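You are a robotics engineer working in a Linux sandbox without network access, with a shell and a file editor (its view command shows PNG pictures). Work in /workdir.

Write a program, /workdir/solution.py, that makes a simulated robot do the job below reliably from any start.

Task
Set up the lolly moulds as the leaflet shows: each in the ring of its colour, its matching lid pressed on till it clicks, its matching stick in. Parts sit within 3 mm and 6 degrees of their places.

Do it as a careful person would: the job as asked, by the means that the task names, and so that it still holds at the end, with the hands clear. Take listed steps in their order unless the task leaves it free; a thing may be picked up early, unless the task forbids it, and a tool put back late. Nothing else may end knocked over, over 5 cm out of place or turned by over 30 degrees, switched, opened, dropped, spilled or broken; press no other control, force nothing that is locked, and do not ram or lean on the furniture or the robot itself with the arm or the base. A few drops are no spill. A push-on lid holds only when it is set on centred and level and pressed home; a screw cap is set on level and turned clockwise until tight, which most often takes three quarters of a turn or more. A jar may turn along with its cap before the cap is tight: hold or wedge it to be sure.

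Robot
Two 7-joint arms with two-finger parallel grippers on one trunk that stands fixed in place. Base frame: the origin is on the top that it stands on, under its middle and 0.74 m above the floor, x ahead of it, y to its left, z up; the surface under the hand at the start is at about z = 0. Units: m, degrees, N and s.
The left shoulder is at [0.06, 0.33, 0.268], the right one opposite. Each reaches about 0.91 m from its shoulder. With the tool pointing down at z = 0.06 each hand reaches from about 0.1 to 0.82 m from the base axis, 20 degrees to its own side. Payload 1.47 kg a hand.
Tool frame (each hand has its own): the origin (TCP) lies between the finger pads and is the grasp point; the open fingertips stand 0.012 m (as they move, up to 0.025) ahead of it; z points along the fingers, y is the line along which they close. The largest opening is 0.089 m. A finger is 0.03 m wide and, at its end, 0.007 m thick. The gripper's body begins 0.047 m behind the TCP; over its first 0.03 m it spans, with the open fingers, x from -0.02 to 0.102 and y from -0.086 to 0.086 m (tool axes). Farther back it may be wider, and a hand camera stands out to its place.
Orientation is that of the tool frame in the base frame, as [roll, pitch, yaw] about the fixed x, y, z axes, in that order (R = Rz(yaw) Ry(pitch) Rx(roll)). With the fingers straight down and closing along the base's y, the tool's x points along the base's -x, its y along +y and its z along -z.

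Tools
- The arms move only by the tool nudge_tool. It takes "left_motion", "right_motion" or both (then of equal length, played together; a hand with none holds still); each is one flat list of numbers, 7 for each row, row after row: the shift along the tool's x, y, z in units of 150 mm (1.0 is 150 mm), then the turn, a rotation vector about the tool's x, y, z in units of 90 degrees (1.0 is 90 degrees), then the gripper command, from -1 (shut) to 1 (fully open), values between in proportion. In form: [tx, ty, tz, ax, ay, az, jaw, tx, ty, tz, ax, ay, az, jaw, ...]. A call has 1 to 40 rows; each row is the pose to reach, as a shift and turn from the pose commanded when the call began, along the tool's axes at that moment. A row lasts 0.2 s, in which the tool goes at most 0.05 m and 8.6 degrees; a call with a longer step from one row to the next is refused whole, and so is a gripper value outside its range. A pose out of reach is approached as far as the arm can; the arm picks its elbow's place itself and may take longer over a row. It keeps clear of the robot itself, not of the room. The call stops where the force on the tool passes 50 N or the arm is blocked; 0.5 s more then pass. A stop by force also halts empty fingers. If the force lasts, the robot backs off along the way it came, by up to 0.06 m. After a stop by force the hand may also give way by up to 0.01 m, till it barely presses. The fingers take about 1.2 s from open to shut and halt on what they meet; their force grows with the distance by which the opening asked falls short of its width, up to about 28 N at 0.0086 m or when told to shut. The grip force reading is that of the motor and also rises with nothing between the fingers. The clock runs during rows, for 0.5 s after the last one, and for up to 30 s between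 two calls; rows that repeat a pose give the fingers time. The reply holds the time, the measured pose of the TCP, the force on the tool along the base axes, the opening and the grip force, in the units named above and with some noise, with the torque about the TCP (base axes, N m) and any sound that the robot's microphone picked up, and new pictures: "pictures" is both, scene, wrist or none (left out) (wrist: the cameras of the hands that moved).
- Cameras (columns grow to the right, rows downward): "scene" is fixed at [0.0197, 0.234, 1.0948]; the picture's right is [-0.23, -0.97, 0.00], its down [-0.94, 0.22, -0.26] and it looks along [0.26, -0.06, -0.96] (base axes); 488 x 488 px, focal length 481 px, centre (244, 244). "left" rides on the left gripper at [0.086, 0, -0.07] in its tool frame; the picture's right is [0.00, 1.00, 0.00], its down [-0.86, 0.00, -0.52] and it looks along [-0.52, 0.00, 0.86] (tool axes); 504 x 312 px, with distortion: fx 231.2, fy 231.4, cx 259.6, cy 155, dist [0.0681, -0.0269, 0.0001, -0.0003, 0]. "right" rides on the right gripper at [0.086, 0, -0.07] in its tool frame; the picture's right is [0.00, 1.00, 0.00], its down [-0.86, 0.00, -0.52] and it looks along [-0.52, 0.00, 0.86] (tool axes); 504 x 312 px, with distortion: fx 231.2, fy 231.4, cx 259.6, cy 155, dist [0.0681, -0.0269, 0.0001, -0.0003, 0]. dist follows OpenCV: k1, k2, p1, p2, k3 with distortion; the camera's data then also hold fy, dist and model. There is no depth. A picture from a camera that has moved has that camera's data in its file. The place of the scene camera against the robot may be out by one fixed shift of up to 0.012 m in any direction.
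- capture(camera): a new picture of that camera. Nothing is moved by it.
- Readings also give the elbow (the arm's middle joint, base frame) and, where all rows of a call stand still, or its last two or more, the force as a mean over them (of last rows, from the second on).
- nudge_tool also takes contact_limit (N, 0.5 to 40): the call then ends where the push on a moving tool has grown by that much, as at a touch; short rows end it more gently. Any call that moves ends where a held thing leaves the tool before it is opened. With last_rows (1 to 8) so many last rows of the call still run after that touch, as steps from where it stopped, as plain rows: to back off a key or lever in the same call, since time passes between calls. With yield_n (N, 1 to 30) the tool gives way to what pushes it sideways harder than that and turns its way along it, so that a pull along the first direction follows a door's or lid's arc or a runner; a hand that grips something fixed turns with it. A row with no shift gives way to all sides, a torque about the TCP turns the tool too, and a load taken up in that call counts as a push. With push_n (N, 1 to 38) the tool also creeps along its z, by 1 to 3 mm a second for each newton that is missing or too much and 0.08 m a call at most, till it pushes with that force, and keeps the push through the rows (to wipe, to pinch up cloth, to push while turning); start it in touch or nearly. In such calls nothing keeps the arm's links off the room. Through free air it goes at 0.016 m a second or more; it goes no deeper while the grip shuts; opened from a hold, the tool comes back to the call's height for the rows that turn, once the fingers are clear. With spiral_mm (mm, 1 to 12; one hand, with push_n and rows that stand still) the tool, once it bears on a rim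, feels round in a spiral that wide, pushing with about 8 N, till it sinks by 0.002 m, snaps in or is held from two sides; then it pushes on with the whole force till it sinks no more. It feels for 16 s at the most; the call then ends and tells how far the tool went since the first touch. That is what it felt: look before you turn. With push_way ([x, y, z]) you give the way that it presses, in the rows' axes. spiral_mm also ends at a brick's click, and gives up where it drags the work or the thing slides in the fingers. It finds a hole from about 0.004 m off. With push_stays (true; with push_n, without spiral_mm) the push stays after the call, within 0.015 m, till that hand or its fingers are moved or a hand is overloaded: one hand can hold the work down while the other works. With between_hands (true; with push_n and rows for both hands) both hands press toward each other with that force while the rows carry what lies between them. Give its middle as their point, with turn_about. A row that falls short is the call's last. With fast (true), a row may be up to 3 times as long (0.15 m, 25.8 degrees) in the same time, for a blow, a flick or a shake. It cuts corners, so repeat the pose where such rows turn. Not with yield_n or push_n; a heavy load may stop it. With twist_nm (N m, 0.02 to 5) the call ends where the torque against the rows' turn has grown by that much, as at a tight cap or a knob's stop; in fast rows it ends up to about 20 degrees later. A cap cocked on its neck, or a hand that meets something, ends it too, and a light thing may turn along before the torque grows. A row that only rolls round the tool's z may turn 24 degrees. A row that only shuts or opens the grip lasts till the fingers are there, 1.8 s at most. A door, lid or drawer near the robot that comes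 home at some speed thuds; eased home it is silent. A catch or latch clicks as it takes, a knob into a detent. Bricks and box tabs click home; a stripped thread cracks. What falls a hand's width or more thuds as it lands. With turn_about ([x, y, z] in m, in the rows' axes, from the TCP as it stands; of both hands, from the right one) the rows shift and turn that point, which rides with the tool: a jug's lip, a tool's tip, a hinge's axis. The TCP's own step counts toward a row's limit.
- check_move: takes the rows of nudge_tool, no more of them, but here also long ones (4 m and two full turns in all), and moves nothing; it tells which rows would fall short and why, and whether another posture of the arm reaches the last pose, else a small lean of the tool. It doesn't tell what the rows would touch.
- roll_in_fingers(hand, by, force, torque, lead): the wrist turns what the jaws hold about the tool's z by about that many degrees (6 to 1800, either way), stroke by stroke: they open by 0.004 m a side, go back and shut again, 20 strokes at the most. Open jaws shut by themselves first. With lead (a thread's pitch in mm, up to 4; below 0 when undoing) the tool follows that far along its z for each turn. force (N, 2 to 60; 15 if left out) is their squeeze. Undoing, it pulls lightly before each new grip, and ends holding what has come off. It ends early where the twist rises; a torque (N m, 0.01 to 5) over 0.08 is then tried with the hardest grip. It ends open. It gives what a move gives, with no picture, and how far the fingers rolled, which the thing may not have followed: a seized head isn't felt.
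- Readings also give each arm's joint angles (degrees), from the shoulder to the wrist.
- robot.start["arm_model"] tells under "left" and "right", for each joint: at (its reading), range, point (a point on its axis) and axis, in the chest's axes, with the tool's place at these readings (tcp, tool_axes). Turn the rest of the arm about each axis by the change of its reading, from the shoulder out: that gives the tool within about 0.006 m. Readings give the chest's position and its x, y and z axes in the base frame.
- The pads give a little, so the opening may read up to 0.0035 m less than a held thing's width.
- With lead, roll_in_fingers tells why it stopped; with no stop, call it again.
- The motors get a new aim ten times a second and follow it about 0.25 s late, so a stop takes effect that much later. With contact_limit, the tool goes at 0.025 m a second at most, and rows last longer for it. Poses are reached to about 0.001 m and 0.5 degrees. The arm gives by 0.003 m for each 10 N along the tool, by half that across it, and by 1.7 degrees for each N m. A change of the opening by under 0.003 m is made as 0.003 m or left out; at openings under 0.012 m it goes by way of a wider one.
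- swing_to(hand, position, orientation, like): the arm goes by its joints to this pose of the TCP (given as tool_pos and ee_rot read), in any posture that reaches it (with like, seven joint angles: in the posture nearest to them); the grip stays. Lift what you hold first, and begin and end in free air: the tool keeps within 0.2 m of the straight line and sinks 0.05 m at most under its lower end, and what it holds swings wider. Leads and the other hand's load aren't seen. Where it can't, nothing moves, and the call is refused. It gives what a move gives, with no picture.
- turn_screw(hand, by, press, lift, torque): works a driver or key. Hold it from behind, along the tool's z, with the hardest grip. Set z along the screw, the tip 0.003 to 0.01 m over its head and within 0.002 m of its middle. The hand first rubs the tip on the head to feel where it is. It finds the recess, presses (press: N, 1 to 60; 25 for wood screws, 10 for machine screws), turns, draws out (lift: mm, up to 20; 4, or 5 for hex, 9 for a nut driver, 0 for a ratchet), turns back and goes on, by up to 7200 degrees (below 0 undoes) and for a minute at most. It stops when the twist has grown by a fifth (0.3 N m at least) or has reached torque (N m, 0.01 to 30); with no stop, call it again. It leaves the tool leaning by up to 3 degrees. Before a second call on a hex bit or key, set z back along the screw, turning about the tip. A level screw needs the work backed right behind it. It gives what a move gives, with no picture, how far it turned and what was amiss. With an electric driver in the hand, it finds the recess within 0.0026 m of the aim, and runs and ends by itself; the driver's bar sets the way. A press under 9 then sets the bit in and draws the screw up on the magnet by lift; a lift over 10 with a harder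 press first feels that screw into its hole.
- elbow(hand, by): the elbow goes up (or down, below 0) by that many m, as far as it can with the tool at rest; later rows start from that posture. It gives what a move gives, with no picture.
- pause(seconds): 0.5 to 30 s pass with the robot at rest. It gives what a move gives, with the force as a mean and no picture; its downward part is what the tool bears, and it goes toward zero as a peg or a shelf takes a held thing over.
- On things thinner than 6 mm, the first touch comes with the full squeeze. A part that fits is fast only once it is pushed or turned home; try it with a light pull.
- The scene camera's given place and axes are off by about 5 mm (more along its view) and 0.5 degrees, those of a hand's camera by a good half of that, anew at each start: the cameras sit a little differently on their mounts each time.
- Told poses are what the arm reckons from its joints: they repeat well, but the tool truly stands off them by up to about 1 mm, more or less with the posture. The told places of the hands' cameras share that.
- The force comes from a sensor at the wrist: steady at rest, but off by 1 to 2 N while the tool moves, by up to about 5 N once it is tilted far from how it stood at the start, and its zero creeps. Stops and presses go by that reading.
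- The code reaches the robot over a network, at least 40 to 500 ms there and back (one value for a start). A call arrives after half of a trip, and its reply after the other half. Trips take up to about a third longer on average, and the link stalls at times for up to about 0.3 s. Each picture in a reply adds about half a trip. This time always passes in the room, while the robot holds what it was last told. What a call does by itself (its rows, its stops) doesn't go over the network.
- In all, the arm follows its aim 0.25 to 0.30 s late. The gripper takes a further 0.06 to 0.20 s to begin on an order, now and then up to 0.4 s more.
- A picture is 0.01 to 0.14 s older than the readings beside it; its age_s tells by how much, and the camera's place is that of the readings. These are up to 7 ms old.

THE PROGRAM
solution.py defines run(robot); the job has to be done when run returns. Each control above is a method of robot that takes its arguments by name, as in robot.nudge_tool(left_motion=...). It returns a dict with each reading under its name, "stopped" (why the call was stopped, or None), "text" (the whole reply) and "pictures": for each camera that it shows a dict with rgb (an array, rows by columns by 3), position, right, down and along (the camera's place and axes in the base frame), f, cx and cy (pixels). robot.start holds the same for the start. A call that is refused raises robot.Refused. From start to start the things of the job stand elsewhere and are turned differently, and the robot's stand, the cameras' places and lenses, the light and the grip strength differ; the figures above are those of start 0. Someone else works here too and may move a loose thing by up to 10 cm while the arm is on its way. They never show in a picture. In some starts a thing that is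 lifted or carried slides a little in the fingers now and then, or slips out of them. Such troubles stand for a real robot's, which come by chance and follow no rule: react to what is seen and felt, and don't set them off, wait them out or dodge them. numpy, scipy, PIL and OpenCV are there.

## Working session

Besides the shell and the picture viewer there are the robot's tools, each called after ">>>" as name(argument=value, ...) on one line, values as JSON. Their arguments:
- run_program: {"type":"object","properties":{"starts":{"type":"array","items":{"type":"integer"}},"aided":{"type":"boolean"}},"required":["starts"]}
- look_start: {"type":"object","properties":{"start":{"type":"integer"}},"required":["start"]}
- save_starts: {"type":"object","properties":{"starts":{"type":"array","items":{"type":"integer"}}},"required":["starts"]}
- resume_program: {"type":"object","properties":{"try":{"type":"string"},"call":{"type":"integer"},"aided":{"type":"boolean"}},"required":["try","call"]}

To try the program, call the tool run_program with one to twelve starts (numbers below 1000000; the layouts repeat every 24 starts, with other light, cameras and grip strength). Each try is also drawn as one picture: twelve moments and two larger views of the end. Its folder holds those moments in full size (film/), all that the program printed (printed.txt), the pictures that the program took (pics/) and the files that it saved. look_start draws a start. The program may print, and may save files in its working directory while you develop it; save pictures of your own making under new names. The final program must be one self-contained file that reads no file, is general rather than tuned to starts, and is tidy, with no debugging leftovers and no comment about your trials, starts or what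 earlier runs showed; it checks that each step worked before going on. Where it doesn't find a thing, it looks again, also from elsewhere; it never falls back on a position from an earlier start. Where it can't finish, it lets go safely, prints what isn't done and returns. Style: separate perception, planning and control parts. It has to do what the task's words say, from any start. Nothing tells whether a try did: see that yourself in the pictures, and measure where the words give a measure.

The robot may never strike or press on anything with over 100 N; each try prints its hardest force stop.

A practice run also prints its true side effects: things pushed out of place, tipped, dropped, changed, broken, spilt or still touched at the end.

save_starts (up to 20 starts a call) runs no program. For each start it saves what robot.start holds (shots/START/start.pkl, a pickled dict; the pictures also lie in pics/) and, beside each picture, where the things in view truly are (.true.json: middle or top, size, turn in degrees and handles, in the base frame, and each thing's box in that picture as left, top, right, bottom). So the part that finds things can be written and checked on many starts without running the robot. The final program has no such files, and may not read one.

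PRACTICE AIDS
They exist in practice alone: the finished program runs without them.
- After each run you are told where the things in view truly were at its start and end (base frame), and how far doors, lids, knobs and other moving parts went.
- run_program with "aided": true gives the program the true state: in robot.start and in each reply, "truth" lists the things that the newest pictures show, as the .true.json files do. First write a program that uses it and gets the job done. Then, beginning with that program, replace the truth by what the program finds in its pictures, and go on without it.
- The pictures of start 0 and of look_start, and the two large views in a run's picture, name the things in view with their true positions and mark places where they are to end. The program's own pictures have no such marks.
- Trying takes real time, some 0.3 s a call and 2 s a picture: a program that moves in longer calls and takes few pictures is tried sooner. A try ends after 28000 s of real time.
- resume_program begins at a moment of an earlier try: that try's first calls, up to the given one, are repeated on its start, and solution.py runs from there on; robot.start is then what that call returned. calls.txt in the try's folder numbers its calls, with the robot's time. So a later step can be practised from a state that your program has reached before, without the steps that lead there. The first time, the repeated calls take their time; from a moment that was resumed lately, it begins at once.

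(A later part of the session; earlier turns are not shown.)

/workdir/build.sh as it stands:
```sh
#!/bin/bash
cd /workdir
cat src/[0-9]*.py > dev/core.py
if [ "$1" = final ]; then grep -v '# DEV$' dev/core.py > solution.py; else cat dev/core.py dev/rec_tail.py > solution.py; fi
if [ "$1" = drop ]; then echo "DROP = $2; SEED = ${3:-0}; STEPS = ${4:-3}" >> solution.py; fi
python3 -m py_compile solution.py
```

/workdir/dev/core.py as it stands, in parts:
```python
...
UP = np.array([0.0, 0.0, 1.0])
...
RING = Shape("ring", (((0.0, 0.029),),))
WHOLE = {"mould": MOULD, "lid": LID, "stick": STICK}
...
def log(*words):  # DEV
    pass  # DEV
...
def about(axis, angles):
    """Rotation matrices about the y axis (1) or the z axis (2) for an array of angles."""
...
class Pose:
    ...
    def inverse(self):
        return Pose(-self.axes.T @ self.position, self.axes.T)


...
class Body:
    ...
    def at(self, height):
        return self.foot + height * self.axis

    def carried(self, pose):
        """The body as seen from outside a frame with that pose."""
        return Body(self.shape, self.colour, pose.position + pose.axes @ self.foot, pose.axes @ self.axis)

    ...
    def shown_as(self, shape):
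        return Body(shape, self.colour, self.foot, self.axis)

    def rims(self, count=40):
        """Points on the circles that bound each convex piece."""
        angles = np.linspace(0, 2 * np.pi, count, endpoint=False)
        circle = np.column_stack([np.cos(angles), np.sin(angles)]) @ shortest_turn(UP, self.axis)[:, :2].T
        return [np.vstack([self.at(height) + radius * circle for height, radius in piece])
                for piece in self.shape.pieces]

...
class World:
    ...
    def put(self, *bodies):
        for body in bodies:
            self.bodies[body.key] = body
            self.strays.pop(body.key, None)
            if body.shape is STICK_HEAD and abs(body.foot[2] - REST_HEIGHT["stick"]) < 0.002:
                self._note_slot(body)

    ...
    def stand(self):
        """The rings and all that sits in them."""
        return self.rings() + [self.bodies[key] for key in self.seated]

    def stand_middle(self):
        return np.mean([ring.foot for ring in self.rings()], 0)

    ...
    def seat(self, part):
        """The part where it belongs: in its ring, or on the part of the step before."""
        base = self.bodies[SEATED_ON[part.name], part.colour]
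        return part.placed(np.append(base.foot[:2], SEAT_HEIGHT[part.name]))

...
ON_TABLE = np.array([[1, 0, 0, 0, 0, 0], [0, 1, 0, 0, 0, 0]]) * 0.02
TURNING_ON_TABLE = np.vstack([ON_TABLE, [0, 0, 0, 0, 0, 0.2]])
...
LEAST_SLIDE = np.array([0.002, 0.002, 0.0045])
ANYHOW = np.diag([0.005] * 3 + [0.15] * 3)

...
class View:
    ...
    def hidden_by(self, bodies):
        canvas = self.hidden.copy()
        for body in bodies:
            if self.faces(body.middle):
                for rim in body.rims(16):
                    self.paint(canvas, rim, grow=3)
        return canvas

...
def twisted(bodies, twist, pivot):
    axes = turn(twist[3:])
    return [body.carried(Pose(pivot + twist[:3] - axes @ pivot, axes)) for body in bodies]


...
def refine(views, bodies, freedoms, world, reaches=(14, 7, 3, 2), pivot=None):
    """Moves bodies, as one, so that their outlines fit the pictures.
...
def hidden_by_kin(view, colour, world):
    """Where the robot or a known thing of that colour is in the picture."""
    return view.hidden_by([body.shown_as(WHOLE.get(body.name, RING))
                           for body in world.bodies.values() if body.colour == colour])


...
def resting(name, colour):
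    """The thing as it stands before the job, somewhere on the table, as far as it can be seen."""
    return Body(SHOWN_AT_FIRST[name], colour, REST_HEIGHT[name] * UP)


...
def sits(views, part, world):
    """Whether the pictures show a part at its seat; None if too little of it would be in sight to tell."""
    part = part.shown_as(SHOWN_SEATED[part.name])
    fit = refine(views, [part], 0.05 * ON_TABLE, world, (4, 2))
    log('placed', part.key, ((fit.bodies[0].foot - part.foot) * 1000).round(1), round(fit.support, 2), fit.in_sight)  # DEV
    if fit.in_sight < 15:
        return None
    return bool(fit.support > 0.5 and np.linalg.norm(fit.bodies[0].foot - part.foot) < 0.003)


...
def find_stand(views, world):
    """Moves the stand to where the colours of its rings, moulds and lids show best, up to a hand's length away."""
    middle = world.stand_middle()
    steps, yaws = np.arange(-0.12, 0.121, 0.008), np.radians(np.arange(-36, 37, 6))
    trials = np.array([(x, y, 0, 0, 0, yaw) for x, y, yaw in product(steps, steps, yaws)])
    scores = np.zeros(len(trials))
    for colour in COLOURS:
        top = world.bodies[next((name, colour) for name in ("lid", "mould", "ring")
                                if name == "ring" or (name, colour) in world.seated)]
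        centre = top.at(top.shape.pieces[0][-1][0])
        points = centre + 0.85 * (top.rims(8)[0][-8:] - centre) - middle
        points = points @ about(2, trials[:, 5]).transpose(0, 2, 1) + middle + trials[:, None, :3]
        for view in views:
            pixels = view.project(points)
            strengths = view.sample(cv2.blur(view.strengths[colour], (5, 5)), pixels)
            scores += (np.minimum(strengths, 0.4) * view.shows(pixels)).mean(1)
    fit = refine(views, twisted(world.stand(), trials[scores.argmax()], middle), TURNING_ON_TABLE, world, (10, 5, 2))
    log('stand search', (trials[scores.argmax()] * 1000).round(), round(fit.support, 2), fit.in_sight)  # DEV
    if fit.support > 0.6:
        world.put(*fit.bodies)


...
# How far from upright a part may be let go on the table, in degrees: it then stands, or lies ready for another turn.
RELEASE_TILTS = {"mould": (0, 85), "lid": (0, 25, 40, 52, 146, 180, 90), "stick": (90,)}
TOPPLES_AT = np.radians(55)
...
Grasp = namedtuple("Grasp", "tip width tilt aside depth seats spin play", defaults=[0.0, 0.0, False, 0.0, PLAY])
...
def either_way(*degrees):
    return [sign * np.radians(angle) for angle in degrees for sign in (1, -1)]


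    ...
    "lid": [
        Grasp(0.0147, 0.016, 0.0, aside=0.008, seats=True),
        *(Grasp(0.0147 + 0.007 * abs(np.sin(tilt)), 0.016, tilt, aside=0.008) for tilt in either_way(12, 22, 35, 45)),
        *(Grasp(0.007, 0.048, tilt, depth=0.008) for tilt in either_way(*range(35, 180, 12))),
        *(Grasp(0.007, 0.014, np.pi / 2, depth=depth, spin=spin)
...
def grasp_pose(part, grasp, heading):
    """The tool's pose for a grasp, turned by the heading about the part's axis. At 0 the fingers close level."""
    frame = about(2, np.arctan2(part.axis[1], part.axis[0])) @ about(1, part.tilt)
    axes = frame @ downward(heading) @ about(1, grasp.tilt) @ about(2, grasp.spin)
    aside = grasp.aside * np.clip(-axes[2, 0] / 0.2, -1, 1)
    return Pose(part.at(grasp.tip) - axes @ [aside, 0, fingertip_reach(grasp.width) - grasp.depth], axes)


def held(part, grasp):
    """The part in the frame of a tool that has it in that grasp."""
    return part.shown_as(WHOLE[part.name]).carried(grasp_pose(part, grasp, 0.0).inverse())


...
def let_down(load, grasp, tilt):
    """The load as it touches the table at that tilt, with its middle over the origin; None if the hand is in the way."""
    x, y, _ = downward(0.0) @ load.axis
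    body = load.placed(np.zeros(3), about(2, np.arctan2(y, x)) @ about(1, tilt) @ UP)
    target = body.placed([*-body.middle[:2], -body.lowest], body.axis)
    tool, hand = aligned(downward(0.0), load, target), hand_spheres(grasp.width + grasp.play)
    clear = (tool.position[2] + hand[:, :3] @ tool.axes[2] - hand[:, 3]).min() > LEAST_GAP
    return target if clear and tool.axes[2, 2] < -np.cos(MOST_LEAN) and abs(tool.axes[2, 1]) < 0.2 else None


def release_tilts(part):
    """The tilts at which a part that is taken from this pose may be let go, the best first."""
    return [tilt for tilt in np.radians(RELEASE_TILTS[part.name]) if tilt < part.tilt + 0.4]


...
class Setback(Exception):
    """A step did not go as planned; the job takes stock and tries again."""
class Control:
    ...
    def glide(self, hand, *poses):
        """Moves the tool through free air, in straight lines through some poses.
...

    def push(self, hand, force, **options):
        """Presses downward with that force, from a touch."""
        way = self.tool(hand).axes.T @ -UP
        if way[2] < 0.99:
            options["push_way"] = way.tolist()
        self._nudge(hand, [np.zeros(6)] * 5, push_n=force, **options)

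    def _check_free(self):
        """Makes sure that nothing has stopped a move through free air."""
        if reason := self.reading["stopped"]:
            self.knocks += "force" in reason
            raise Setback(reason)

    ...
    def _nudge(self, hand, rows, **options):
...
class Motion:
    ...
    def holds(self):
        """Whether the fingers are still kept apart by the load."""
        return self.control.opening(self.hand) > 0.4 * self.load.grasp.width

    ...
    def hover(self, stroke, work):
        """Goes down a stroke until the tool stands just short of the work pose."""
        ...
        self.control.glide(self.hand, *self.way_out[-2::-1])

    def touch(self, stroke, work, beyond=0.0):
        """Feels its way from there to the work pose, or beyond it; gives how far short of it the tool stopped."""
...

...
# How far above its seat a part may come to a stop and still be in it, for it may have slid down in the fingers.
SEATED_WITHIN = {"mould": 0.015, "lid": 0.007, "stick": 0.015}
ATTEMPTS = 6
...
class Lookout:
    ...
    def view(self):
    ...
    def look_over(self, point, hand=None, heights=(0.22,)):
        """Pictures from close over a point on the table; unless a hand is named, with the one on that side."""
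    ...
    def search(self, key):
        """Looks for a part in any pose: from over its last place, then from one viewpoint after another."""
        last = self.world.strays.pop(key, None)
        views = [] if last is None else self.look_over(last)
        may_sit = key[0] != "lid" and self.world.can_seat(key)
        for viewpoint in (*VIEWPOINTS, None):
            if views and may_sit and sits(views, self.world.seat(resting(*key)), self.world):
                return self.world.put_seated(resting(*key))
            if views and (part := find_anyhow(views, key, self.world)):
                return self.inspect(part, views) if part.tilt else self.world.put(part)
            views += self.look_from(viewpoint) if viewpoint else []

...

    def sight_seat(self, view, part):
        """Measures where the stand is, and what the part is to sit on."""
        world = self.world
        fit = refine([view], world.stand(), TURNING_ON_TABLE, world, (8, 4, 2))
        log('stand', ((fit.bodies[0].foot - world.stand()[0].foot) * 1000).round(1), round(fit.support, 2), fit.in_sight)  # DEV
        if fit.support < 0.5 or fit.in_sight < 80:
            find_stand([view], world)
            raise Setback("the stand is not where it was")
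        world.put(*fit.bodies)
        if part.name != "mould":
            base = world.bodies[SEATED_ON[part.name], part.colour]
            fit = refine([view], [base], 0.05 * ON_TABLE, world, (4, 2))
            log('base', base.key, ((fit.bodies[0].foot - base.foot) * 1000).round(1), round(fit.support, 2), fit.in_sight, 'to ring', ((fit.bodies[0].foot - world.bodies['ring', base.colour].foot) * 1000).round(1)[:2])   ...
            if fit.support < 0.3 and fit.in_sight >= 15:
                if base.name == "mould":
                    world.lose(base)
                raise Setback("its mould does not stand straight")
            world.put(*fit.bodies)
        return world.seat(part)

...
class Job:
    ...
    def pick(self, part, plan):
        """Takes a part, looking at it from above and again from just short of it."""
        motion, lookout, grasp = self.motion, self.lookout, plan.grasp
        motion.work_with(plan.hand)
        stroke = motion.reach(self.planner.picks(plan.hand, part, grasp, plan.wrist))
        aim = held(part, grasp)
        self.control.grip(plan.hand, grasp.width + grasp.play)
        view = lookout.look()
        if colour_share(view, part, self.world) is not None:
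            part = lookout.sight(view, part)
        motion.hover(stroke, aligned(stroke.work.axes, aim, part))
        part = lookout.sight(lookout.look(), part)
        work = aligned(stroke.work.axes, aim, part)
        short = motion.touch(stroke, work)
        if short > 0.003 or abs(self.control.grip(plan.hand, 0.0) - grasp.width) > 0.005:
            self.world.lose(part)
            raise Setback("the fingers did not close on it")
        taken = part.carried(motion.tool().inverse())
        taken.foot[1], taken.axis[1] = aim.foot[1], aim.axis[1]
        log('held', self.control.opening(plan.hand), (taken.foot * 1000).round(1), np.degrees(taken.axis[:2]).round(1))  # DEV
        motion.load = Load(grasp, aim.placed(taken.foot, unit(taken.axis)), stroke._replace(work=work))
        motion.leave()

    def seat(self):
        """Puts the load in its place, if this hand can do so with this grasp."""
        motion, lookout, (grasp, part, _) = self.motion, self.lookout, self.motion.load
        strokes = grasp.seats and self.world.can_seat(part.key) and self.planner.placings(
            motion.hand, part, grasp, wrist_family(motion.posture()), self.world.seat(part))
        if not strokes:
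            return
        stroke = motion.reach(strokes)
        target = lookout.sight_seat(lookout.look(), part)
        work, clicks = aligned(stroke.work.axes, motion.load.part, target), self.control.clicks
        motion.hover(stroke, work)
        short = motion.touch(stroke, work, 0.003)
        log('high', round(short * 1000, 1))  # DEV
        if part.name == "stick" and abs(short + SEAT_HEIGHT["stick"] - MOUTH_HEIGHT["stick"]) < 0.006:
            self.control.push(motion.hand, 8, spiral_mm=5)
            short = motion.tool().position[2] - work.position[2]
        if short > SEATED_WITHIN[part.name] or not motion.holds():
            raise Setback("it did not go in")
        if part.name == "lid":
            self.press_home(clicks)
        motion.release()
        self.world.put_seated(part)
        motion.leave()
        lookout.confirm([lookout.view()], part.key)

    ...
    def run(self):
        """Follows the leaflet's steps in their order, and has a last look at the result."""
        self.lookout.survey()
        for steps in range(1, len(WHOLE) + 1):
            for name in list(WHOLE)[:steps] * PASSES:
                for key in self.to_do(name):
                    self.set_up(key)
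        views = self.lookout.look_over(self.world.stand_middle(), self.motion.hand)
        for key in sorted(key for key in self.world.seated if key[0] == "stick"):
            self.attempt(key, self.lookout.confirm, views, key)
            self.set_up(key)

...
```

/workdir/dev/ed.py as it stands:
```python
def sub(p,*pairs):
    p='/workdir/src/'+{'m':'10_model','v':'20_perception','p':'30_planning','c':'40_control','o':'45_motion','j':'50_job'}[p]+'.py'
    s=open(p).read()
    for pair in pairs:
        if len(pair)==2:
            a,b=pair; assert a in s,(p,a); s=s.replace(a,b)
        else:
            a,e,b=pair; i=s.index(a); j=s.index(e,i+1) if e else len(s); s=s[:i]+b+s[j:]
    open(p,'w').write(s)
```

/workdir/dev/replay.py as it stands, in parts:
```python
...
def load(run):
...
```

```bash
cd /workdir && cp -r src src_024 && cd dev && cat > _e.py <<'EOF'
from ed import sub
sub('p',
('''    """The part in the frame of a tool that has it in that grasp."""
    return part.shown_as(WHOLE[part.name]).carried(grasp_pose(part, grasp, 0.0).inverse())
''','''    """The part in the frame of a tool that has taken it from above with that grasp."""
    tool = min((grasp_pose(part, grasp, heading) for heading in (0, np.pi)), key=lambda pose: pose.axes[2, 2])
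    return part.whole().carried(tool.inverse())
'''),
('''        *(Grasp(0.0147 + 0.007 * abs(np.sin(tilt)), 0.016, tilt, aside=0.008) for tilt in either_way(12, 22, 35, 45)),
''','''        *(Grasp(0.0147 + 0.007 * abs(np.sin(tilt)), 0.016, tilt, aside=0.008, seats=abs(tilt) < 0.4)
          for tilt in [0.0, *either_way(12, 22, 35, 45)]),
'''),
('''        Grasp(0.0147, 0.016, 0.0, aside=0.008, seats=True),
''',''),
('"stick": (90,)}','"stick": (90, 65)}'),
('if tilt < part.tilt + 0.4]','if tilt < part.tilt + 0.4 or part.name == "stick"]'),
('about(2, np.arctan2(y, x)) @ about(1, tilt) @ UP','about(2, np.arctan2(y, x + 0.1)) @ about(1, tilt) @ UP'),
)
sub('m',
('''    def rims(self, count=40):''','''    def whole(self):
        return self.shown_as(WHOLE.get(self.name, RING))

    def rims(self, count=40):'''))
sub('v',
('''    return view.hidden_by([body.shown_as(WHOLE.get(body.name, RING))
                           for body in world.bodies.values() if body.colour == colour])
''','''    return view.hidden_by([body.whole() for body in world.bodies.values() if body.colour == colour])
'''),
('''    fit = refine(views, [part], 0.05 * ON_TABLE, world, (4, 2))
    log('placed\'''','''    fit = refine(views, [part], 0.1 * ON_TABLE, world, (6, 4, 2))
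    log('placed\''''),
('np.linalg.norm(fit.bodies[0].foot - part.foot) < 0.003)','np.linalg.norm(fit.bodies[0].foot - part.foot) < 0.006)'),
('''    if fit.support > 0.6:
        world.put(*fit.bodies)
''','''    if fit.support > 0.6 and fit.in_sight >= STAND_IN_SIGHT:
        world.put(*fit.bodies)
'''),
('''ANYHOW = np.diag''','''STAND_IN_SIGHT = 150
ANYHOW = np.diag'''),
)
sub('j',
('''        aim = held(part, grasp)
''','''        aim = part.whole().carried(stroke.work.inverse())
'''),
('''    def sight_seat(self, view, part):''','''        if part.name != "mould":
            base''','''    def sight_stand(self, views):
        """Measures where the stand is, if enough of it is in sight; False if it has been moved."""
        world = self.world
        fit = refine(views, world.stand(), TURNING_ON_TABLE, world, (8, 4, 2))
        log('stand', ((fit.bodies[0].foot - world.stand()[0].foot) * 1000).round(1), round(fit.support, 2), fit.in_sight)  # DEV
        if fit.in_sight < STAND_IN_SIGHT:
            return True
        if fit.support < 0.5:
            find_stand(views, world)
            return False
        world.put(*fit.bodies)
        return True

    def sight_seat(self, view, part):
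        """Measures where the stand is, and what the part is to sit on."""
        world = self.world
        if not self.sight_stand([view]):
            raise Setback("the stand is not where it was")
'''),
('''            if views and may_sit and sits(views, self.world.seat(resting(*key)), self.world):
''','''            self.sight_stand(views)
            if may_sit and sits(views, self.world.seat(resting(*key)), self.world):
'''),
('''        views = self.lookout.look_over(self.world.stand_middle(), self.motion.hand)
''','''        views = self.lookout.look_over(self.world.stand_middle(), self.motion.hand)
        self.lookout.sight_stand(views)
'''),
('''        if part.name == "stick" and abs(short''','''        if short > SEATED_WITHIN''',''),
('"lid": 0.007, "stick": 0.015}','"lid": 0.0085, "stick": 0.015}'),
)
sub('c',
('''    def push(self, hand, force, **options):''','''    def _check_free''','''    def push(self, hand, force):
        """Presses downward with that force, from a touch."""
        way = self.tool(hand).axes.T @ -UP
        options = {"push_way": way.tolist()} if way[2] < 0.99 else {}
        self._nudge(hand, [np.zeros(6)] * 5, push_n=force, **options)

'''))
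EOF
python3 _e.py; cd ..; ./build.sh; cd dev; python3 names.py core.py; cat t_seats.py; cat t_choose.py; ls
```

```text
undefined set() set()
unused {'words'}
long [793, 958, 1206, 1315, 1373, 2013]
from cases import *
from multiprocessing import Pool
L=latest()
def f(i):
    w,st=survey_world(L[i]); w=restore(w); w.far_wall=.72; w.side_wall=w.__dict__.get('wall',w.side_wall); P=planner(w,st); out=[]
    for name in WHOLE:
        parts=[w.bodies[name,c] for c in COLOURS if (name,c) in w.bodies]
        for p in parts: w.put_seated(p)
        for p in parts:
            res={}
            for g in GRASPS[name]:
                if not (g.seats or name=='lid' and g.width==0.016): continue
                best=min([(round(s[0].cost,1),h[0]+str(wr)) for h in HANDS for wr in WRISTS if (s:=P.placings(h,held(p,g),g,wr,w.seat(p)))],default=None)
                if best: res[round(np.degrees(g.tilt))]=best
                if g.tilt==0 and best and best[0]<4: break
            else: out.append(f"{i} {p.colour} {name} {w.seat(p).foot[:2].round(3)} "+' '.join(f'{t}:{c:.1f}{h}' for t,(c,h) in res.items()))
    return out
with Pool(2) as p: print('\n'.join(sum(p.map(f,eval(sys.argv[1]),1),[])))
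from layouts import *
from multiprocessing import Pool
import time
def go(a):
    s,run=a; w,st=survey_world(run); out=[]
    arms={h:Arm(h,st['arm_model'][h],st['chest position']) for h in HANDS}
    P=Planner(w,arms,lambda h:PARK)
    out.append(f'{s} stand {w.stand_middle()[:2].round(2)} wall {w.side_wall:.2f} missing {w.missing()}')
    for name in WHOLE:
        for c in COLOURS:
            if (name,c) not in w.bodies: continue
            part=w.bodies[name,c]; t=time.time(); p=P.choose(part,'right'); t=time.time()-t
            if p is None: out.append(f'   {name} {c} {part.foot[:2].round(2)} NONE {t:.0f}s')
            elif p.grasp!=GRASPS[name][0] or not P.direct(part) or p.cost>9: out.append(f'   {name} {c} {part.foot[:2].round(2)} {p.hand} w{p.wrist} tilt {np.degrees(p.grasp.tilt):.0f} tip {p.grasp.tip:.3f} cost {p.cost:.1f} direct {bool(P.direct(part))} {t:.0f}s')
            w.put_seated(part)
    return '\n'.join(out)
if __name__=='__main__':
    d=latest(); d={s:r for s,r in sorted(d.items()) if len(sys.argv)<2 or str(s) in sys.argv[1:]}
    with Pool(2) as p:
        for o in p.imap(go,d.items()): print(o,flush=True)
_e.py
a.png
cache
cam.py
caps.py
cases.pkl
cases.py
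choose.txt
core.py
ed.py
g.png
gather.py
grid.py
kin0.py
layouts.pkl
layouts.py
m0.png
m1.png
m2.png
m3.png
meas.py
mont.py
moves
names.py
near.py
o.png
pics.py
probe_tail.py
rec_tail.py
replay.py
s0.png
selfdata.pkl
show.sh
smoke.py
sum.sh
sum2.sh
sum3.py
t1.py
t_body.py
t_case.py
t_cases.py
t_choose.py
t_fallen.py
t_far.py
t_find.py
t_flip.py
t_gone.py
t_held.py
t_held2.py
t_kin.py
t_lid.py
t_map.py
t_other.py
t_outcomes.py
t_plan.py
t_probe.py
t_probe2.py
t_probe3.py
t_probe4.py
t_seats.py
t_self.py
t_self2.py
t_self3.py
t_self4.py
t_self5.py
t_self6.py
t_self7.py
t_slides.py
t_survey.py
t_swings.py
t_tilts.py
t_walk.py
t_why.py
t_why2.py
t_wild.py
t_wood.py
tr.py
truth.py
x003.npy
```

```bash
cd /workdir && grep -n "did not go in" runs/02[0-4]*/calls.log | head -20; cat dev/t_slides.py; cat dev/replay.py | head -60
```

```text
runs/021_start30/calls.log:1182:  PRINT yellow stick: it did not go in
runs/021_start30/calls.log:1198:  PRINT yellow stick: it did not go in
runs/021_start30/calls.log:1213:  PRINT yellow stick: it did not go in
runs/024_start37/calls.log:1223:  PRINT red stick: it did not go in
runs/024_start37/calls.log:1239:  PRINT red stick: it did not go in
runs/024_start37/calls.log:1254:  PRINT red stick: it did not go in
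runs/024_start42/calls.log:329:  PRINT purple mould: it did not go in
from replay import *
import glob,os
from multiprocessing import Pool
def f(run):
    c=f'cache/held_{run}.pkl'
    if os.path.exists(c): return pickle.load(open(c,'rb'))
    log=load(run); txt=open(f'/workdir/runs/{run}/calls.log').read(); out=[]; n=0; L=txt.split('\n')
    for i,l in enumerate(L):
        if l[:1].isdigit(): n=int(l.split()[0])
        if '== (' in l and 'tip=' in l:
            g=re.search(r"tip=(?:np.float64\()?([-\d.e]+).*tilt=(?:np.float64\()?([-\d.e]+)",l); tip,gt=float(g[1]),float(g[2])
        if m:=re.match(r"\s+held (\S+) \[([^\]]*)\] \[([^\]]*)\]",l):
            foot=np.array(m[2].split(),float)/1000; a=np.radians(np.array(m[3].split(),float)); ax=np.append(a,-np.sign(np.cos(gt))*np.sqrt(max(0,1-a@a)))
        if m:=re.match(r"\s+load \('(\w+)', '(\w+)'\) \[([^\]]*)\] \[([^\]]*)\] (\S+) (\d+) ?(SLID)?",l):
            hand=log[n][1]['camera']; k=n
            while not(isinstance(log[k][2],dict) and hand+'_tool_pos' in log[k][2]): k-=1
            r=log[k][2]; tool=Pose(np.array(r[hand+'_tool_pos']),Rotation.from_euler('xyz',r[hand+'_ee_rot'],degrees=True).as_matrix())
            before=(foot.copy(),ax.copy())
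            if m[7]: foot=foot+np.array(m[3].split(),float)/1000; ax=unit(ax+np.radians(np.array(m[4].split(),float)))
            t=[t for t in (log[n][2].get('truth') or [])+(r.get('truth') or []) if t['name'].split()[0]==m[2] and t['name'].split()[-1]==m[1]]
            high=next((x.split()[1] for x in L[i:i+10] if x.strip().startswith('high')),None)
            if t: out.append(dict(run=run,n=n,name=m[1],colour=m[2],tip=tip,gt=gt,before=before,after=(foot.copy(),ax.copy()),true=(np.array(t[0]['centre'])-tool.position)@tool.axes,tilt=t[0].get('tilt',0),slid=bool(m[7]),support=float(m[5]),high=high))
    pickle.dump(out,open(c,'wb')); return out
def all_held():
    runs=[d.split('/')[-2] for d in sorted(glob.glob('/workdir/runs/0*/log.pkl')) if int(d.split('/')[-2][:3])>=16]
    with Pool(2) as p: return sum(p.map(f,runs,1),[])
if __name__=='__main__':
    A=all_held(); print(len(A))
    for name in WHOLE:
        h=Body(WHOLE[name],'',np.zeros(3)).height/2; B=[a for a in A if a['name']==name]; print(name,len(B))
        for a in B:
            e0=(a['true']-a['before'][0]-h*a['before'][1])*1000; e1=(a['true']-a['after'][0]-h*a['after'][1])*1000
            if (abs(e0).max()>2.6 or abs(e1).max()>2.6) and a['high']: print('  ',a['run'][:3]+a['run'][9:],a['n'],round(a['gt']*57.3),e0.round().astype(int),e1.round().astype(int) if a['slid'] else '',a['tilt'],a['support'],a['high'])
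import pickle, sys, numpy as np, cv2
sys.path.insert(0,'/workdir/dev')
from core import *
import core
def load(run):
    return pickle.load(open(f'/workdir/runs/{run}/log.pkl','rb'))
def views_of(log, cams=None):
    start=log[0][2]
    arms={h:Arm(h,start['arm_model'][h],start['chest position']) for h in HANDS}
    cams=cams or {h:Camera(start['pictures'][h]) for h in HANDS}
    rd=dict(start); out=[]
    for n,(name,k,r) in enumerate(log):
        if isinstance(r,str) or n==0: continue
        rd={**rd,**r}
        for h in HANDS:
            if h in r.get('pictures',{}):
                o=HANDS[1-HANDS.index(h)]
                sp=lambda h: arms[h].spheres(np.radians(rd[h+'_joint angles']),rd[h+'_gripper_width'])
                tool=Pose(np.array(rd[h+'_tool_pos']),Rotation.from_euler('xyz',rd[h+'_ee_rot'],degrees=True).as_matrix())
                v=View(r['pictures'][h],cams[h],tool,rd[h+'_gripper_width'],np.vstack([sp(h)[:np.sum(arms[h].links<5)],sp(o),MAST]))
                v.hand=h; v.call=n; v.raw=r['pictures'][h]['rgb']; v.truth=r.get('truth'); out.append(v)
    return out,cams
PAL={'red':(255,0,0),'orange':(255,140,0),'yellow':(255,255,0),'green':(0,220,0),'blue':(0,80,255),'purple':(200,0,255)}
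def maskimg(v):
    im=(np.clip(v.rgb,0,255).mean(2,keepdims=True).repeat(3,2)*0.5).astype(np.uint8)
    for c,m in v.strengths.items():
        lv=COLOUR_LIMITS[c][2]
        for k,l in enumerate(lv): im[m>l]=(np.array(PAL[c])*(k+2)/(len(lv)+1)).astype(np.uint8)
    im[v.hidden>0]=im[v.hidden>0]//2+np.array([0,50,50],np.uint8)
    return im
def draw(v,bodies,scale=1,col=(255,255,255),im=None):
    if im is None: im=cv2.resize(v.raw,None,fx=scale,fy=scale,interpolation=cv2.INTER_CUBIC)
    for b in bodies:
        if b is None or not v.faces(b.middle): continue
        for p in v.project(outline(v,b)[0]):
            x,y=np.round((p+0.5)*scale-0.5).astype(int)
            if 0<=x<im.shape[1] and 0<=y<im.shape[0]: im[y,x]=col
    return im
def save(ims,name,cols=3):
    ims=list(ims)
    while len(ims)%cols: ims.append(np.zeros_like(ims[0]))
    cv2.imwrite('/workdir/dev/'+name,np.vstack([np.hstack(ims[i:i+cols]) for i in range(0,len(ims),cols)])[...,::-1])
import re
def calibrated_views(run):
    """Views with the camera mounts that the run itself found."""
    log=load(run); txt=open(f'/workdir/runs/{run}/calls.log').read()
    cams={h:Camera(log[0][2]['pictures'][h]) for h in HANDS}
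    for m in re.finditer(r"captu (left|right) [^\n]*\n\s+calib True \d+ \S+ \[([^\]]*)\] \[([^\]]*)\]",txt):
        c=cams[m[1]]; c.shift=np.array(m[2].split(),float)/1000; c.twist=np.radians(np.array(m[3].split(),float)); c.calibrated=True
    return views_of(log,cams)[0],log,txt
def true_body(v,name,colour):
    for t in v.truth or []:
        w=t['name'].split()
        if w[0]==colour and w[-1]==name:
            b=Body(WHOLE[name],colour,np.zeros(3)); return b.placed(np.array(t['centre'])-b.height/2*UP),t
    return None,None
```

```bash
cd /workdir && sed -n 1165,1200p runs/021_start30/calls.log | cut -c1-170; echo ....; sed -n 1196,1245p runs/024_start37/calls.log | grep -v "glide err" | cut -c1-170; sed -n 300,332p runs/024_start42/calls.log | grep -v "glide err" | cut -c1-170
```

```text
      feel err [-0.1 -0.3 -0. ] [ 0.1 -0.1 -0. ]
628 1028.9 cpu0.0 nudge right {'right_motion': 1} [0.42, -0.1861, 0.1112] 0.013 [0.2, -0.1, -0.2]   
      held 0.013 [ 0.3  0.  97.2] [ 0. -0.]
629 1030.6 cpu0.0 nudge right {'right_motion': 5} [0.4202, -0.1857, 0.2431] 0.013 [0.4, 0.2, -0.5]   
      glide err [0.  0.1 0.9] [-0. -0.  0.]
630 1032.5 cpu0.2 swing right {} [0.2663, -0.0447, 0.2421] 0.013 [0.2, 0.2, -0.4]   
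      stroke right 0.3 [ 49. -24.   4. 137.   2.  66. -23.]
631 None cpu0.0 captu right {'camera': 'right'} None None None   
      load ('stick', 'yellow') [1.  0.2 0.6] [-0.7 -0.1  0. ] 0.85 54 
      stand [0.6 1.1 0. ] 0.86 299
      base ('lid', 'yellow') [0. 0. 0.] 0.0 26 to ring [-0.2  1.5]
632 1034.1 cpu0.1 nudge right {'right_motion': 3} [0.2772, -0.0091, 0.2029] 0.013 [0.2, 0.2, -0.8]   
      glide err [ 0.2 -0.4 -0.3] [-0.1  0.1  0.3]
633 1036.0 cpu0.0 nudge right {'right_motion': 21, 'contact_limit': 4.0} [0.2781, -0.0088, 0.1872] 0.013 [0.4, 0.0, 0.3] stopped in row 6 (right hand): TOUCH  
      feel err [ 1.1 -0.1 64. ] [-0.1  0.1 -0.2]
      high 61.0
634 1053.3 cpu0.0 nudge right {'right_motion': 5, 'push_n': 8, 'spiral_mm': 5} [0.2797, -0.0031, 0.1849] 0.013 [-2.2, -0.4, 7.5]  {'the right tool went since the first to
  PRINT yellow stick: it did not go in
635 1054.9 cpu0.0 pause right {'seconds': 1.0} [0.2801, -0.0034, 0.185] 0.013 [-1.5, -0.6, 7.4]   
636 1056.2 cpu0.0 nudge right {'right_motion': 3} [0.2684, -0.0438, 0.2381] 0.013 [0.2, 0.2, -0.4]   
      glide err [ 0.4 -1.3 -4.1] [-0.  -0.1 -0.1]
637 1057.9 cpu0.2 swing right {} [0.2526, -0.0331, 0.2425] 0.013 [0.8, -0.2, -0.5]   
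      stroke right 0.39 [ 64. -23.  -6. 137.  -3.  66.  14.]
638 None cpu0.0 captu right {'camera': 'right'} None None None   
      load ('stick', 'yellow') [-4.4 -0.6 -1.5] [3.2 0.1 0.1] 0.8 49 SLID
      stand [-0.  -0.1  0. ] 0.86 305
      base ('lid', 'yellow') [0. 0. 0.] 0.0 28 to ring [-0.2  1.5]
639 1059.5 cpu0.1 nudge right {'right_motion': 3} [0.2762, -0.0101, 0.2017] 0.013 [-0.2, 0.1, -0.3]   
      glide err [-0.1 -0.2 -0.1] [ 0.2 -0.  -0.2]
640 1061.4 cpu0.0 nudge right {'right_motion': 21, 'contact_limit': 4.0} [0.2764, -0.0092, 0.1852] 0.013 [0.6, 0.0, 0.1] stopped in row 7 (right hand): TOUCH  
      feel err [ 0.1  0.7 63.4] [-0.2 -0.  -0.2]
      high 60.4
641 1078.6 cpu0.0 nudge right {'right_motion': 5, 'push_n': 8, 'spiral_mm': 5} [0.2757, -0.0036, 0.1796] 0.013 [-0.1, -0.9, 6.5]  {'the right tool went since the first to
  PRINT yellow stick: it did not go in
642 1080.2 cpu0.0 pause right {'seconds': 1.0} [0.2758, -0.0035, 0.1796] 0.013 [0.1, -0.6, 6.2]   
643 1081.5 cpu0.0 nudge right {'right_motion': 3} [0.2504, -0.0356, 0.2365] 0.013 [0.7, 0.2, -0.6]   
....
      == ('stick', 'red') [281.  32.  29.] Plan(cost=np.float64(2.07321003445475), hand='left', grasp=Grasp(tip=0.072, width=0.013, tilt=0.0, aside=0.0, depth=0.0, seats=
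623 1103.5 cpu4.2 swing left {} [0.2856, 0.0175, 0.2421] 0.0275 [-0.1, 0.5, -1.0]   
      stroke left 1.82 [ 51. -13.   4. 127.  -1.  70.  23.]
624 1105.0 cpu0.0 nudge left {'left_motion': 1} [0.2855, 0.0176, 0.2419] 0.0309 [0.0, 0.5, -1.0]   
625 None cpu0.0 captu left {'camera': 'left'} None None None   
626 1107.0 cpu0.0 nudge left {'left_motion': 4} [0.2834, 0.0208, 0.1631] 0.0309 [-0.2, 0.2, -0.6]   
627 None cpu0.0 captu left {'camera': 'left'} None None None   
      sight ('stick', 'red') [-1.3 -0.2  0. ] 1.0 29 [280.1  32.   29.2]
628 1110.1 cpu0.0 nudge left {'left_motion': 10, 'contact_limit': 4.0} [0.2832, 0.0238, 0.1255] 0.0309 [-0.5, 0.4, -0.5]   
      feel err [-0.2 -0.3 -0.6] [-0.4 -0.2 -0.1]
629 1111.9 cpu0.0 nudge left {'left_motion': 1} [0.2832, 0.0236, 0.1257] 0.0129 [-0.4, 0.3, -0.3]   
      held 0.0129 [-1.   0.  96.9] [ 0.5 -0. ]
630 1113.7 cpu0.0 nudge left {'left_motion': 5} [0.2857, 0.0183, 0.2424] 0.0129 [-0.4, 0.3, -0.8]   
631 1116.0 cpu0.2 swing left {} [0.2865, 0.0569, 0.242] 0.0129 [-0.3, 0.3, -0.6]   
      stroke left 0.36 [ 57. -23.  -6. 137.  -2.  65. -38.]
632 None cpu0.0 captu left {'camera': 'left'} None None None   
      load ('stick', 'red') [1.1 0.7 1.8] [-0.8 -0.1 -0. ] 0.79 61 
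      stand [-2.4  1.1  0. ] 0.91 227
      base ('lid', 'red') [-0.9  0.1  0. ] 1.0 33 to ring [-0.3  0.2]
633 1117.7 cpu0.1 nudge left {'left_motion': 3} [0.283, 0.0237, 0.2033] 0.0129 [-0.4, 0.0, -0.8]   
634 1119.5 cpu0.0 nudge left {'left_motion': 21, 'contact_limit': 4.0} [0.2829, 0.0237, 0.1913] 0.0129 [-0.4, 0.1, 0.0] stopped in row 6 (left hand): TOUCH  
      feel err [-0.3  0.1 68.4] [-0.3 -0.4  0.3]
      high 65.4
635 1136.9 cpu0.0 nudge left {'left_motion': 5, 'push_n': 8, 'spiral_mm': 5} [0.2897, 0.0245, 0.1914] 0.0129 [-2.8, 1.0, 8.3]  {'the left tool went since the first touch'
  PRINT red stick: it did not go in
636 1138.6 cpu0.0 pause right {'seconds': 1.0} [0.4744, -0.2421, 0.5518] 0.0309 [-0.1, -0.4, 0.5]   
637 1140.0 cpu0.0 nudge left {'left_motion': 3} [0.2826, 0.0602, 0.2375] 0.0129 [-0.6, 0.9, -0.7]   
638 1143.1 cpu0.2 swing left {} [0.2484, 0.0238, 0.2425] 0.0129 [-0.1, 0.1, -0.8]   
      stroke left 0.4 [ 65. -22.  -5. 136.  -3.  65.  61.]
639 None cpu0.0 captu left {'camera': 'left'} None None None   
      load ('stick', 'red') [1.8 0.8 1.4] [-1.3 -0.2  0. ] 0.9 50 
      stand [-0.1  0.1  0. ] 0.93 437
      base ('lid', 'red') [-0.5 -0.   0. ] 0.94 34 to ring [-0.8  0.2]
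640 1144.9 cpu0.1 nudge left {'left_motion': 3} [0.2831, 0.0238, 0.2028] 0.0129 [-0.2, 0.3, -0.6]   
641 1146.8 cpu0.0 nudge left {'left_motion': 21, 'contact_limit': 4.0} [0.2825, 0.0237, 0.1906] 0.0129 [-0.5, 0.4, -0.8] stopped in row 6 (left hand): TOUCH  
      feel err [-0.2 -0.2 67.7] [-0.2 -0.2  0.3]
      high 64.7
642 1164.8 cpu0.0 nudge left {'left_motion': 5, 'push_n': 8, 'spiral_mm': 5} [0.2879, 0.0184, 0.1789] 0.0129 [0.6, 1.4, 6.1]  {'the left tool went since the first touch':
  PRINT red stick: it did not go in
643 1166.5 cpu0.0 pause right {'seconds': 1.0} [0.4744, -0.2421, 0.5518] 0.0309 [-0.1, -0.5, 0.6]   
644 1168.1 cpu0.0 nudge left {'left_motion': 4} [0.2458, 0.0248, 0.2374] 0.0129 [-0.1, 0.6, -0.7]   
645 1170.9 cpu0.2 swing left {} [0.2825, -0.0113, 0.2415] 0.0129 [-0.3, 0.6, -0.8]   
      stroke left 0.39 [ 53. -12.   4. 127.   1.  65. 146.]
646 None cpu0.0 captu left {'camera': 'left'} None None None   
      fallen ('mould', 'purple') [246.7 584.1  18.2] [0.3  0.95 0.07] 86
      == ('mould', 'purple') [235. 548.  15.] Plan(cost=np.float64(5.005819408761267), hand='left', grasp=Grasp(tip=0.056, width=0.042, tilt=np.float64(-0.349065850398865
      special ('mould', 'purple') [0.235 0.548 0.015] left 0 -20 True
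169 275.9 cpu1.0 swing left {} [0.279, 0.6876, 0.1743] 0.018 [0.0, 0.5, -0.4]   
      stroke left 2.88 [ -83.   56.   34.   62.   -4.  131. -153.]
170 277.3 cpu0.0 nudge left {'left_motion': 1} [0.2792, 0.6875, 0.1743] 0.0603 [0.1, 0.6, -0.3]   
171 None cpu0.0 captu left {'camera': 'left'} None None None   
      sight ('mould', 'purple') [ 0. -0.  0.] 1.0 88 [235.5 548.4  15.5]
172 279.4 cpu0.0 nudge left {'left_motion': 6} [0.268, 0.6527, 0.0434] 0.0603 [0.3, 0.7, -0.4]   
173 None cpu0.0 captu left {'camera': 'left'} None None None   
      sight ('mould', 'purple') [-0.4 -0.8  0. ] 0.93 152 [235.  547.6  15.5]
174 282.2 cpu0.0 nudge left {'left_motion': 9, 'contact_limit': 4.0} [0.2587, 0.6223, 0.0301] 0.0603 [1.2, 1.3, -0.3]   
      feel err [0.4 0.6 0.7] [ 0.1 -0.1  0.3]
175 283.6 cpu0.0 nudge left {'left_motion': 1} [0.2589, 0.6221, 0.0299] 0.0405 [0.7, 0.9, -0.2]   
      held 0.0405 [18.9 -0.  77.3] [-19.6   0. ]
176 285.7 cpu0.0 nudge left {'left_motion': 7} [0.2798, 0.6862, 0.1739] 0.0405 [-0.1, 0.4, -0.7]   
177 288.4 cpu0.2 swing left {} [0.4387, 0.3239, 0.2495] 0.0405 [-0.2, 0.4, -0.5]   
178 290.8 cpu0.0 swing left {} [0.2444, 0.0817, 0.2241] 0.0405 [-0.1, -0.3, 0.1]   
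      stroke left 1.19 [  7. -19.  40. 130.  12.  85.  -4.]
179 None cpu0.0 captu left {'camera': 'left'} None None None   
      load ('mould', 'purple') [-1.8 -0.2 -2.4] [ 1.6  0.  -0.6] 0.83 58 
      stand [-0.3  0.4  0. ] 1.0 449
180 292.6 cpu0.1 nudge left {'left_motion': 4} [0.2443, 0.0835, 0.1312] 0.0405 [-0.5, -0.2, 0.1]   
181 294.4 cpu0.0 nudge left {'left_motion': 13, 'contact_limit': 4.0} [0.2445, 0.0821, 0.1166] 0.0405 [-0.4, -0.1, 1.4] stopped in row 6 (left hand): TOUCH  
      feel err [ 0.3 -0.3 34.5] [ 0.  -0.1 -0.3]
      high 31.5
  PRINT purple mould: it did not go in
182 296.0 cpu0.0 pause right {'seconds': 1.0} [0.4747, -0.2417, 0.5524] 0.0576 [0.5, -0.4, 0.0]   
183 297.5 cpu0.0 nudge left {'left_motion': 4} [0.2446, 0.0825, 0.2241] 0.0405 [-0.5, -0.1, -0.3]   
```

```bash
cd /workdir/dev && cat > _e.py <<'EOF'
from ed import sub
sub('j',
('''        work, clicks = aligned(stroke.work.axes, motion.load.part, target), self.control.clicks
''','''        if part.name == "lid":
            self.press_home''','''        clicks = self.control.clicks
        self.insert(stroke, target)
'''),
('''    def press_home(self''','''    def insert(self, stroke, target):
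        """Feels the load into its seat. A stick may have swung in the fingers, which the camera can hardly see."""
        motion = self.motion
        for swing in STICK_SWINGS if target.name == "stick" else [0.0]:
            work = aligned(stroke.work.axes, swung(motion.load.part, motion.load.grasp, swing), target)
            motion.hover(stroke, work)
            short = motion.touch(stroke, work, 0.003)
            log('high', round(short * 1000, 1))  # DEV
            if not motion.holds():
                break
            if short < SEATED_WITHIN[target.name]:
                return
            self.control.glide(motion.hand, motion.way_out[0])
        raise Setback("it did not go in")

    def press_home(self'''),
('''ATTEMPTS = 6''','''STICK_SWINGS = [0.0, *either_way(3.5, 7)]
ATTEMPTS = 6'''))
sub('p',
('''def aligned(axes''','''def swung(load, grasp, angle):
    """The load, turned about the line along which the fingers close on it."""
    return twisted([load], np.array([0, 0, 0, 0, angle, 0]), load.at(grasp.tip + 0.005))[0]


def aligned(axes'''))
EOF
python3 _e.py; cd ..; ./build.sh; grep -n "anyhow ('stick', 'green')\|TESTDROP\|upright ('stick', 'green" runs/024_start40/calls.log | awk -F: '$1>780' | head -30; cat dev/t_fallen.py | head -40; cat dev/pics.py
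```

```text
792:  PRINT green stick: TESTDROP [ 0.388 -0.32   0.248]
825:      anyhow ('stick', 'green') 0.17 [ 477. -304.  123.] 130 0.3 0.03 487
826:      anyhow ('stick', 'green') 0.17 [ 542. -265.   10.] 91 0.57 0.37 257
827:      anyhow ('stick', 'green') 0.32 [ 457. -319.  101.] 67 0.29 0.04 659
836:      anyhow ('stick', 'green') 0.17 [ 477. -304.  123.] 130 0.3 0.03 487
837:      anyhow ('stick', 'green') 0.17 [ 542. -265.   10.] 91 0.57 0.37 257
838:      anyhow ('stick', 'green') 0.32 [ 457. -319.  101.] 67 0.29 0.04 659
847:      anyhow ('stick', 'green') 0.17 [ 477. -304.  123.] 130 0.3 0.03 540
848:      anyhow ('stick', 'green') 0.17 [ 542. -266.   13.] 96 0.63 0.28 365
849:      anyhow ('stick', 'green') 0.17 [ 217. -134.    6.] 100 0.95 0.0 50
850:      anyhow ('stick', 'green') 0.32 [ 457. -319.  101.] 67 0.29 0.03 812
858:      anyhow ('stick', 'green') 0.17 [ 485. -309.   87.] 43 0.22 0.04 646
859:      anyhow ('stick', 'green') 0.17 [ 541. -265.   12.] 89 0.62 0.35 448
860:      anyhow ('stick', 'green') 0.17 [ 217. -134.    6.] 100 0.95 0.0 50
861:      anyhow ('stick', 'green') 0.32 [ 488. -306.  106.] 129 0.22 0.03 547
869:      anyhow ('stick', 'green') 0.17 [ 485. -309.   87.] 43 0.22 0.03 812
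870:      anyhow ('stick', 'green') 0.17 [ 542. -266.    9.] 91 0.67 0.36 586
871:      anyhow ('stick', 'green') 0.17 [ 217. -134.    6.] 100 0.95 0.0 53
872:      anyhow ('stick', 'green') 0.32 [ 488. -306.  106.] 129 0.22 0.03 600
881:      anyhow ('stick', 'green') 0.17 [ 485. -309.   87.] 43 0.22 0.03 847
882:      anyhow ('stick', 'green') 0.17 [ 528. -262.   10.] 92 0.51 0.27 694
883:      anyhow ('stick', 'green') 0.17 [ 225. -134.    6.] 88 0.84 0.0 34
884:      anyhow ('stick', 'green') 0.17 [ 239. -135.    7.] 76 0.84 0.0 2
885:      anyhow ('stick', 'green') 0.32 [ 488. -306.  106.] 129 0.22 0.03 601
908:  PRINT yellow stick: TESTDROP [ 0.403 -0.421  0.204]
971:  PRINT red stick: TESTDROP [ 0.4   -0.385  0.197]
1034:  PRINT purple stick: TESTDROP [ 0.363 -0.321  0.256]
1079:  PRINT blue stick: TESTDROP [ 0.393 -0.308  0.241]
1142:  PRINT orange stick: TESTDROP [ 0.372 -0.271  0.244]
1314:      anyhow ('stick', 'green') 0.17 [ 542. -265.   18.] 102 0.66 0.39 140
from layouts import *
from multiprocessing import Pool
import time,copy
KINDS=[('mould',85.4),('stick',82),('stick',97),('lid',180),('lid',90),('lid',148),('mould',180)]
def go(a):
    i,(s,run)=a; w,st=survey_world(run); rng=np.random.default_rng(i)
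    arms={h:Arm(h,st['arm_model'][h],st['chest position']) for h in HANDS}
    P=Planner(w,arms,lambda h:PARK); name,tilt=KINDS[i%len(KINDS)]; c=COLOURS[rng.integers(6)]
    for n in WHOLE:
        for cc in COLOURS:
            if (n!=name or (cc!=c and rng.random()<0.5)): w.put_seated(w.bodies[n,cc])
        if n==name: break
    sp=P.space('left',0.0,skip={(name,c)})
    while True:
        h=rng.uniform(0,6.28); ax=about(2,h)@about(1,np.radians(tilt))@UP
        b=Body(WHOLE[name],c,np.array([rng.uniform(.08,.55),rng.uniform(-.45,.45),0]),ax); b=b.placed(b.foot-b.lowest*UP,ax)
        S=b.spheres()[:,:3]
        g=min([sp.room_distance(S).min()]+[box_distance(S,x).min() for x in sp.boxes]+[body_distance(S,x).min() for x in sp.bodies]+[np.linalg.norm(S[:,:2]-p,axis=1).min()-.07 for p in ([.06,.33],[.06,-.33],[0,0])])
        if g>0.003: break
    out=f'{i} L{s} {name} {tilt} at {b.middle[:2].round(2)} h{np.degrees(h):.0f} gap {g*1000:.0f}:'; t=time.time()
    for k in range(4):
        w.put(b); p=P.choose(b,'right')
        if p is None: out+=' NONE'; break
        load=b.carried(P.picks(p.hand,b,p.grasp,p.wrist)[0].work.inverse()); out+=f' {p.hand[0]}{p.wrist}/{np.degrees(p.grasp.tilt):.0f}'
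        if p.grasp.seats and P.placings(p.hand,load,p.grasp,p.wrist,w.seat(b)): out+=' seated'; break
        for tl in release_tilts(b):
            if ss:=P.stopover(p.hand,load,p.grasp,p.wrist,tl): break
        b=load.carried(ss[0].work); out+=f'>{np.degrees(tl):.0f}'
        if tl<TOPPLES_AT: b=b.placed(b.middle*[1,1,0])
    return out+f' {time.time()-t:.0f}s'
if __name__=='__main__':
    d=sorted(latest().items()); ids=eval(sys.argv[1])
    with Pool(2) as p:
        for o in p.imap(go,[(i,d[i%len(d)]) for i in ids]): print(o,flush=True)
from replay import *
run=sys.argv[1]; log=load(run); ims=[]
for n in map(int,sys.argv[2:]):
    while not (isinstance(log[n][2],dict) and log[n][2].get('pictures')): n+=1
    im=np.ascontiguousarray(list(log[n][2]['pictures'].values())[-1]['rgb']); cv2.putText(im,str(n),(3,14),0,0.5,(255,0,255),1); ims.append(im)
save(ims,'a.png',min(3,len(ims)) if len(ims)!=4 else 2)
```

```bash
cd /workdir/dev && sed -n 792,870p ../runs/024_start40/calls.log | grep captu | awk '{print $1}' | tr '\n' ' '; python3 pics.py 024_start40 $(sed -n 792,826p ../runs/024_start40/calls.log | grep captu | awk '{print $1}' | tr '\n' ' ')
```

```text
443 445 447 449 451 453 456 458 460 463 465 467 470 472 474 477 479 481 483 485 487 489 491 493 
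```

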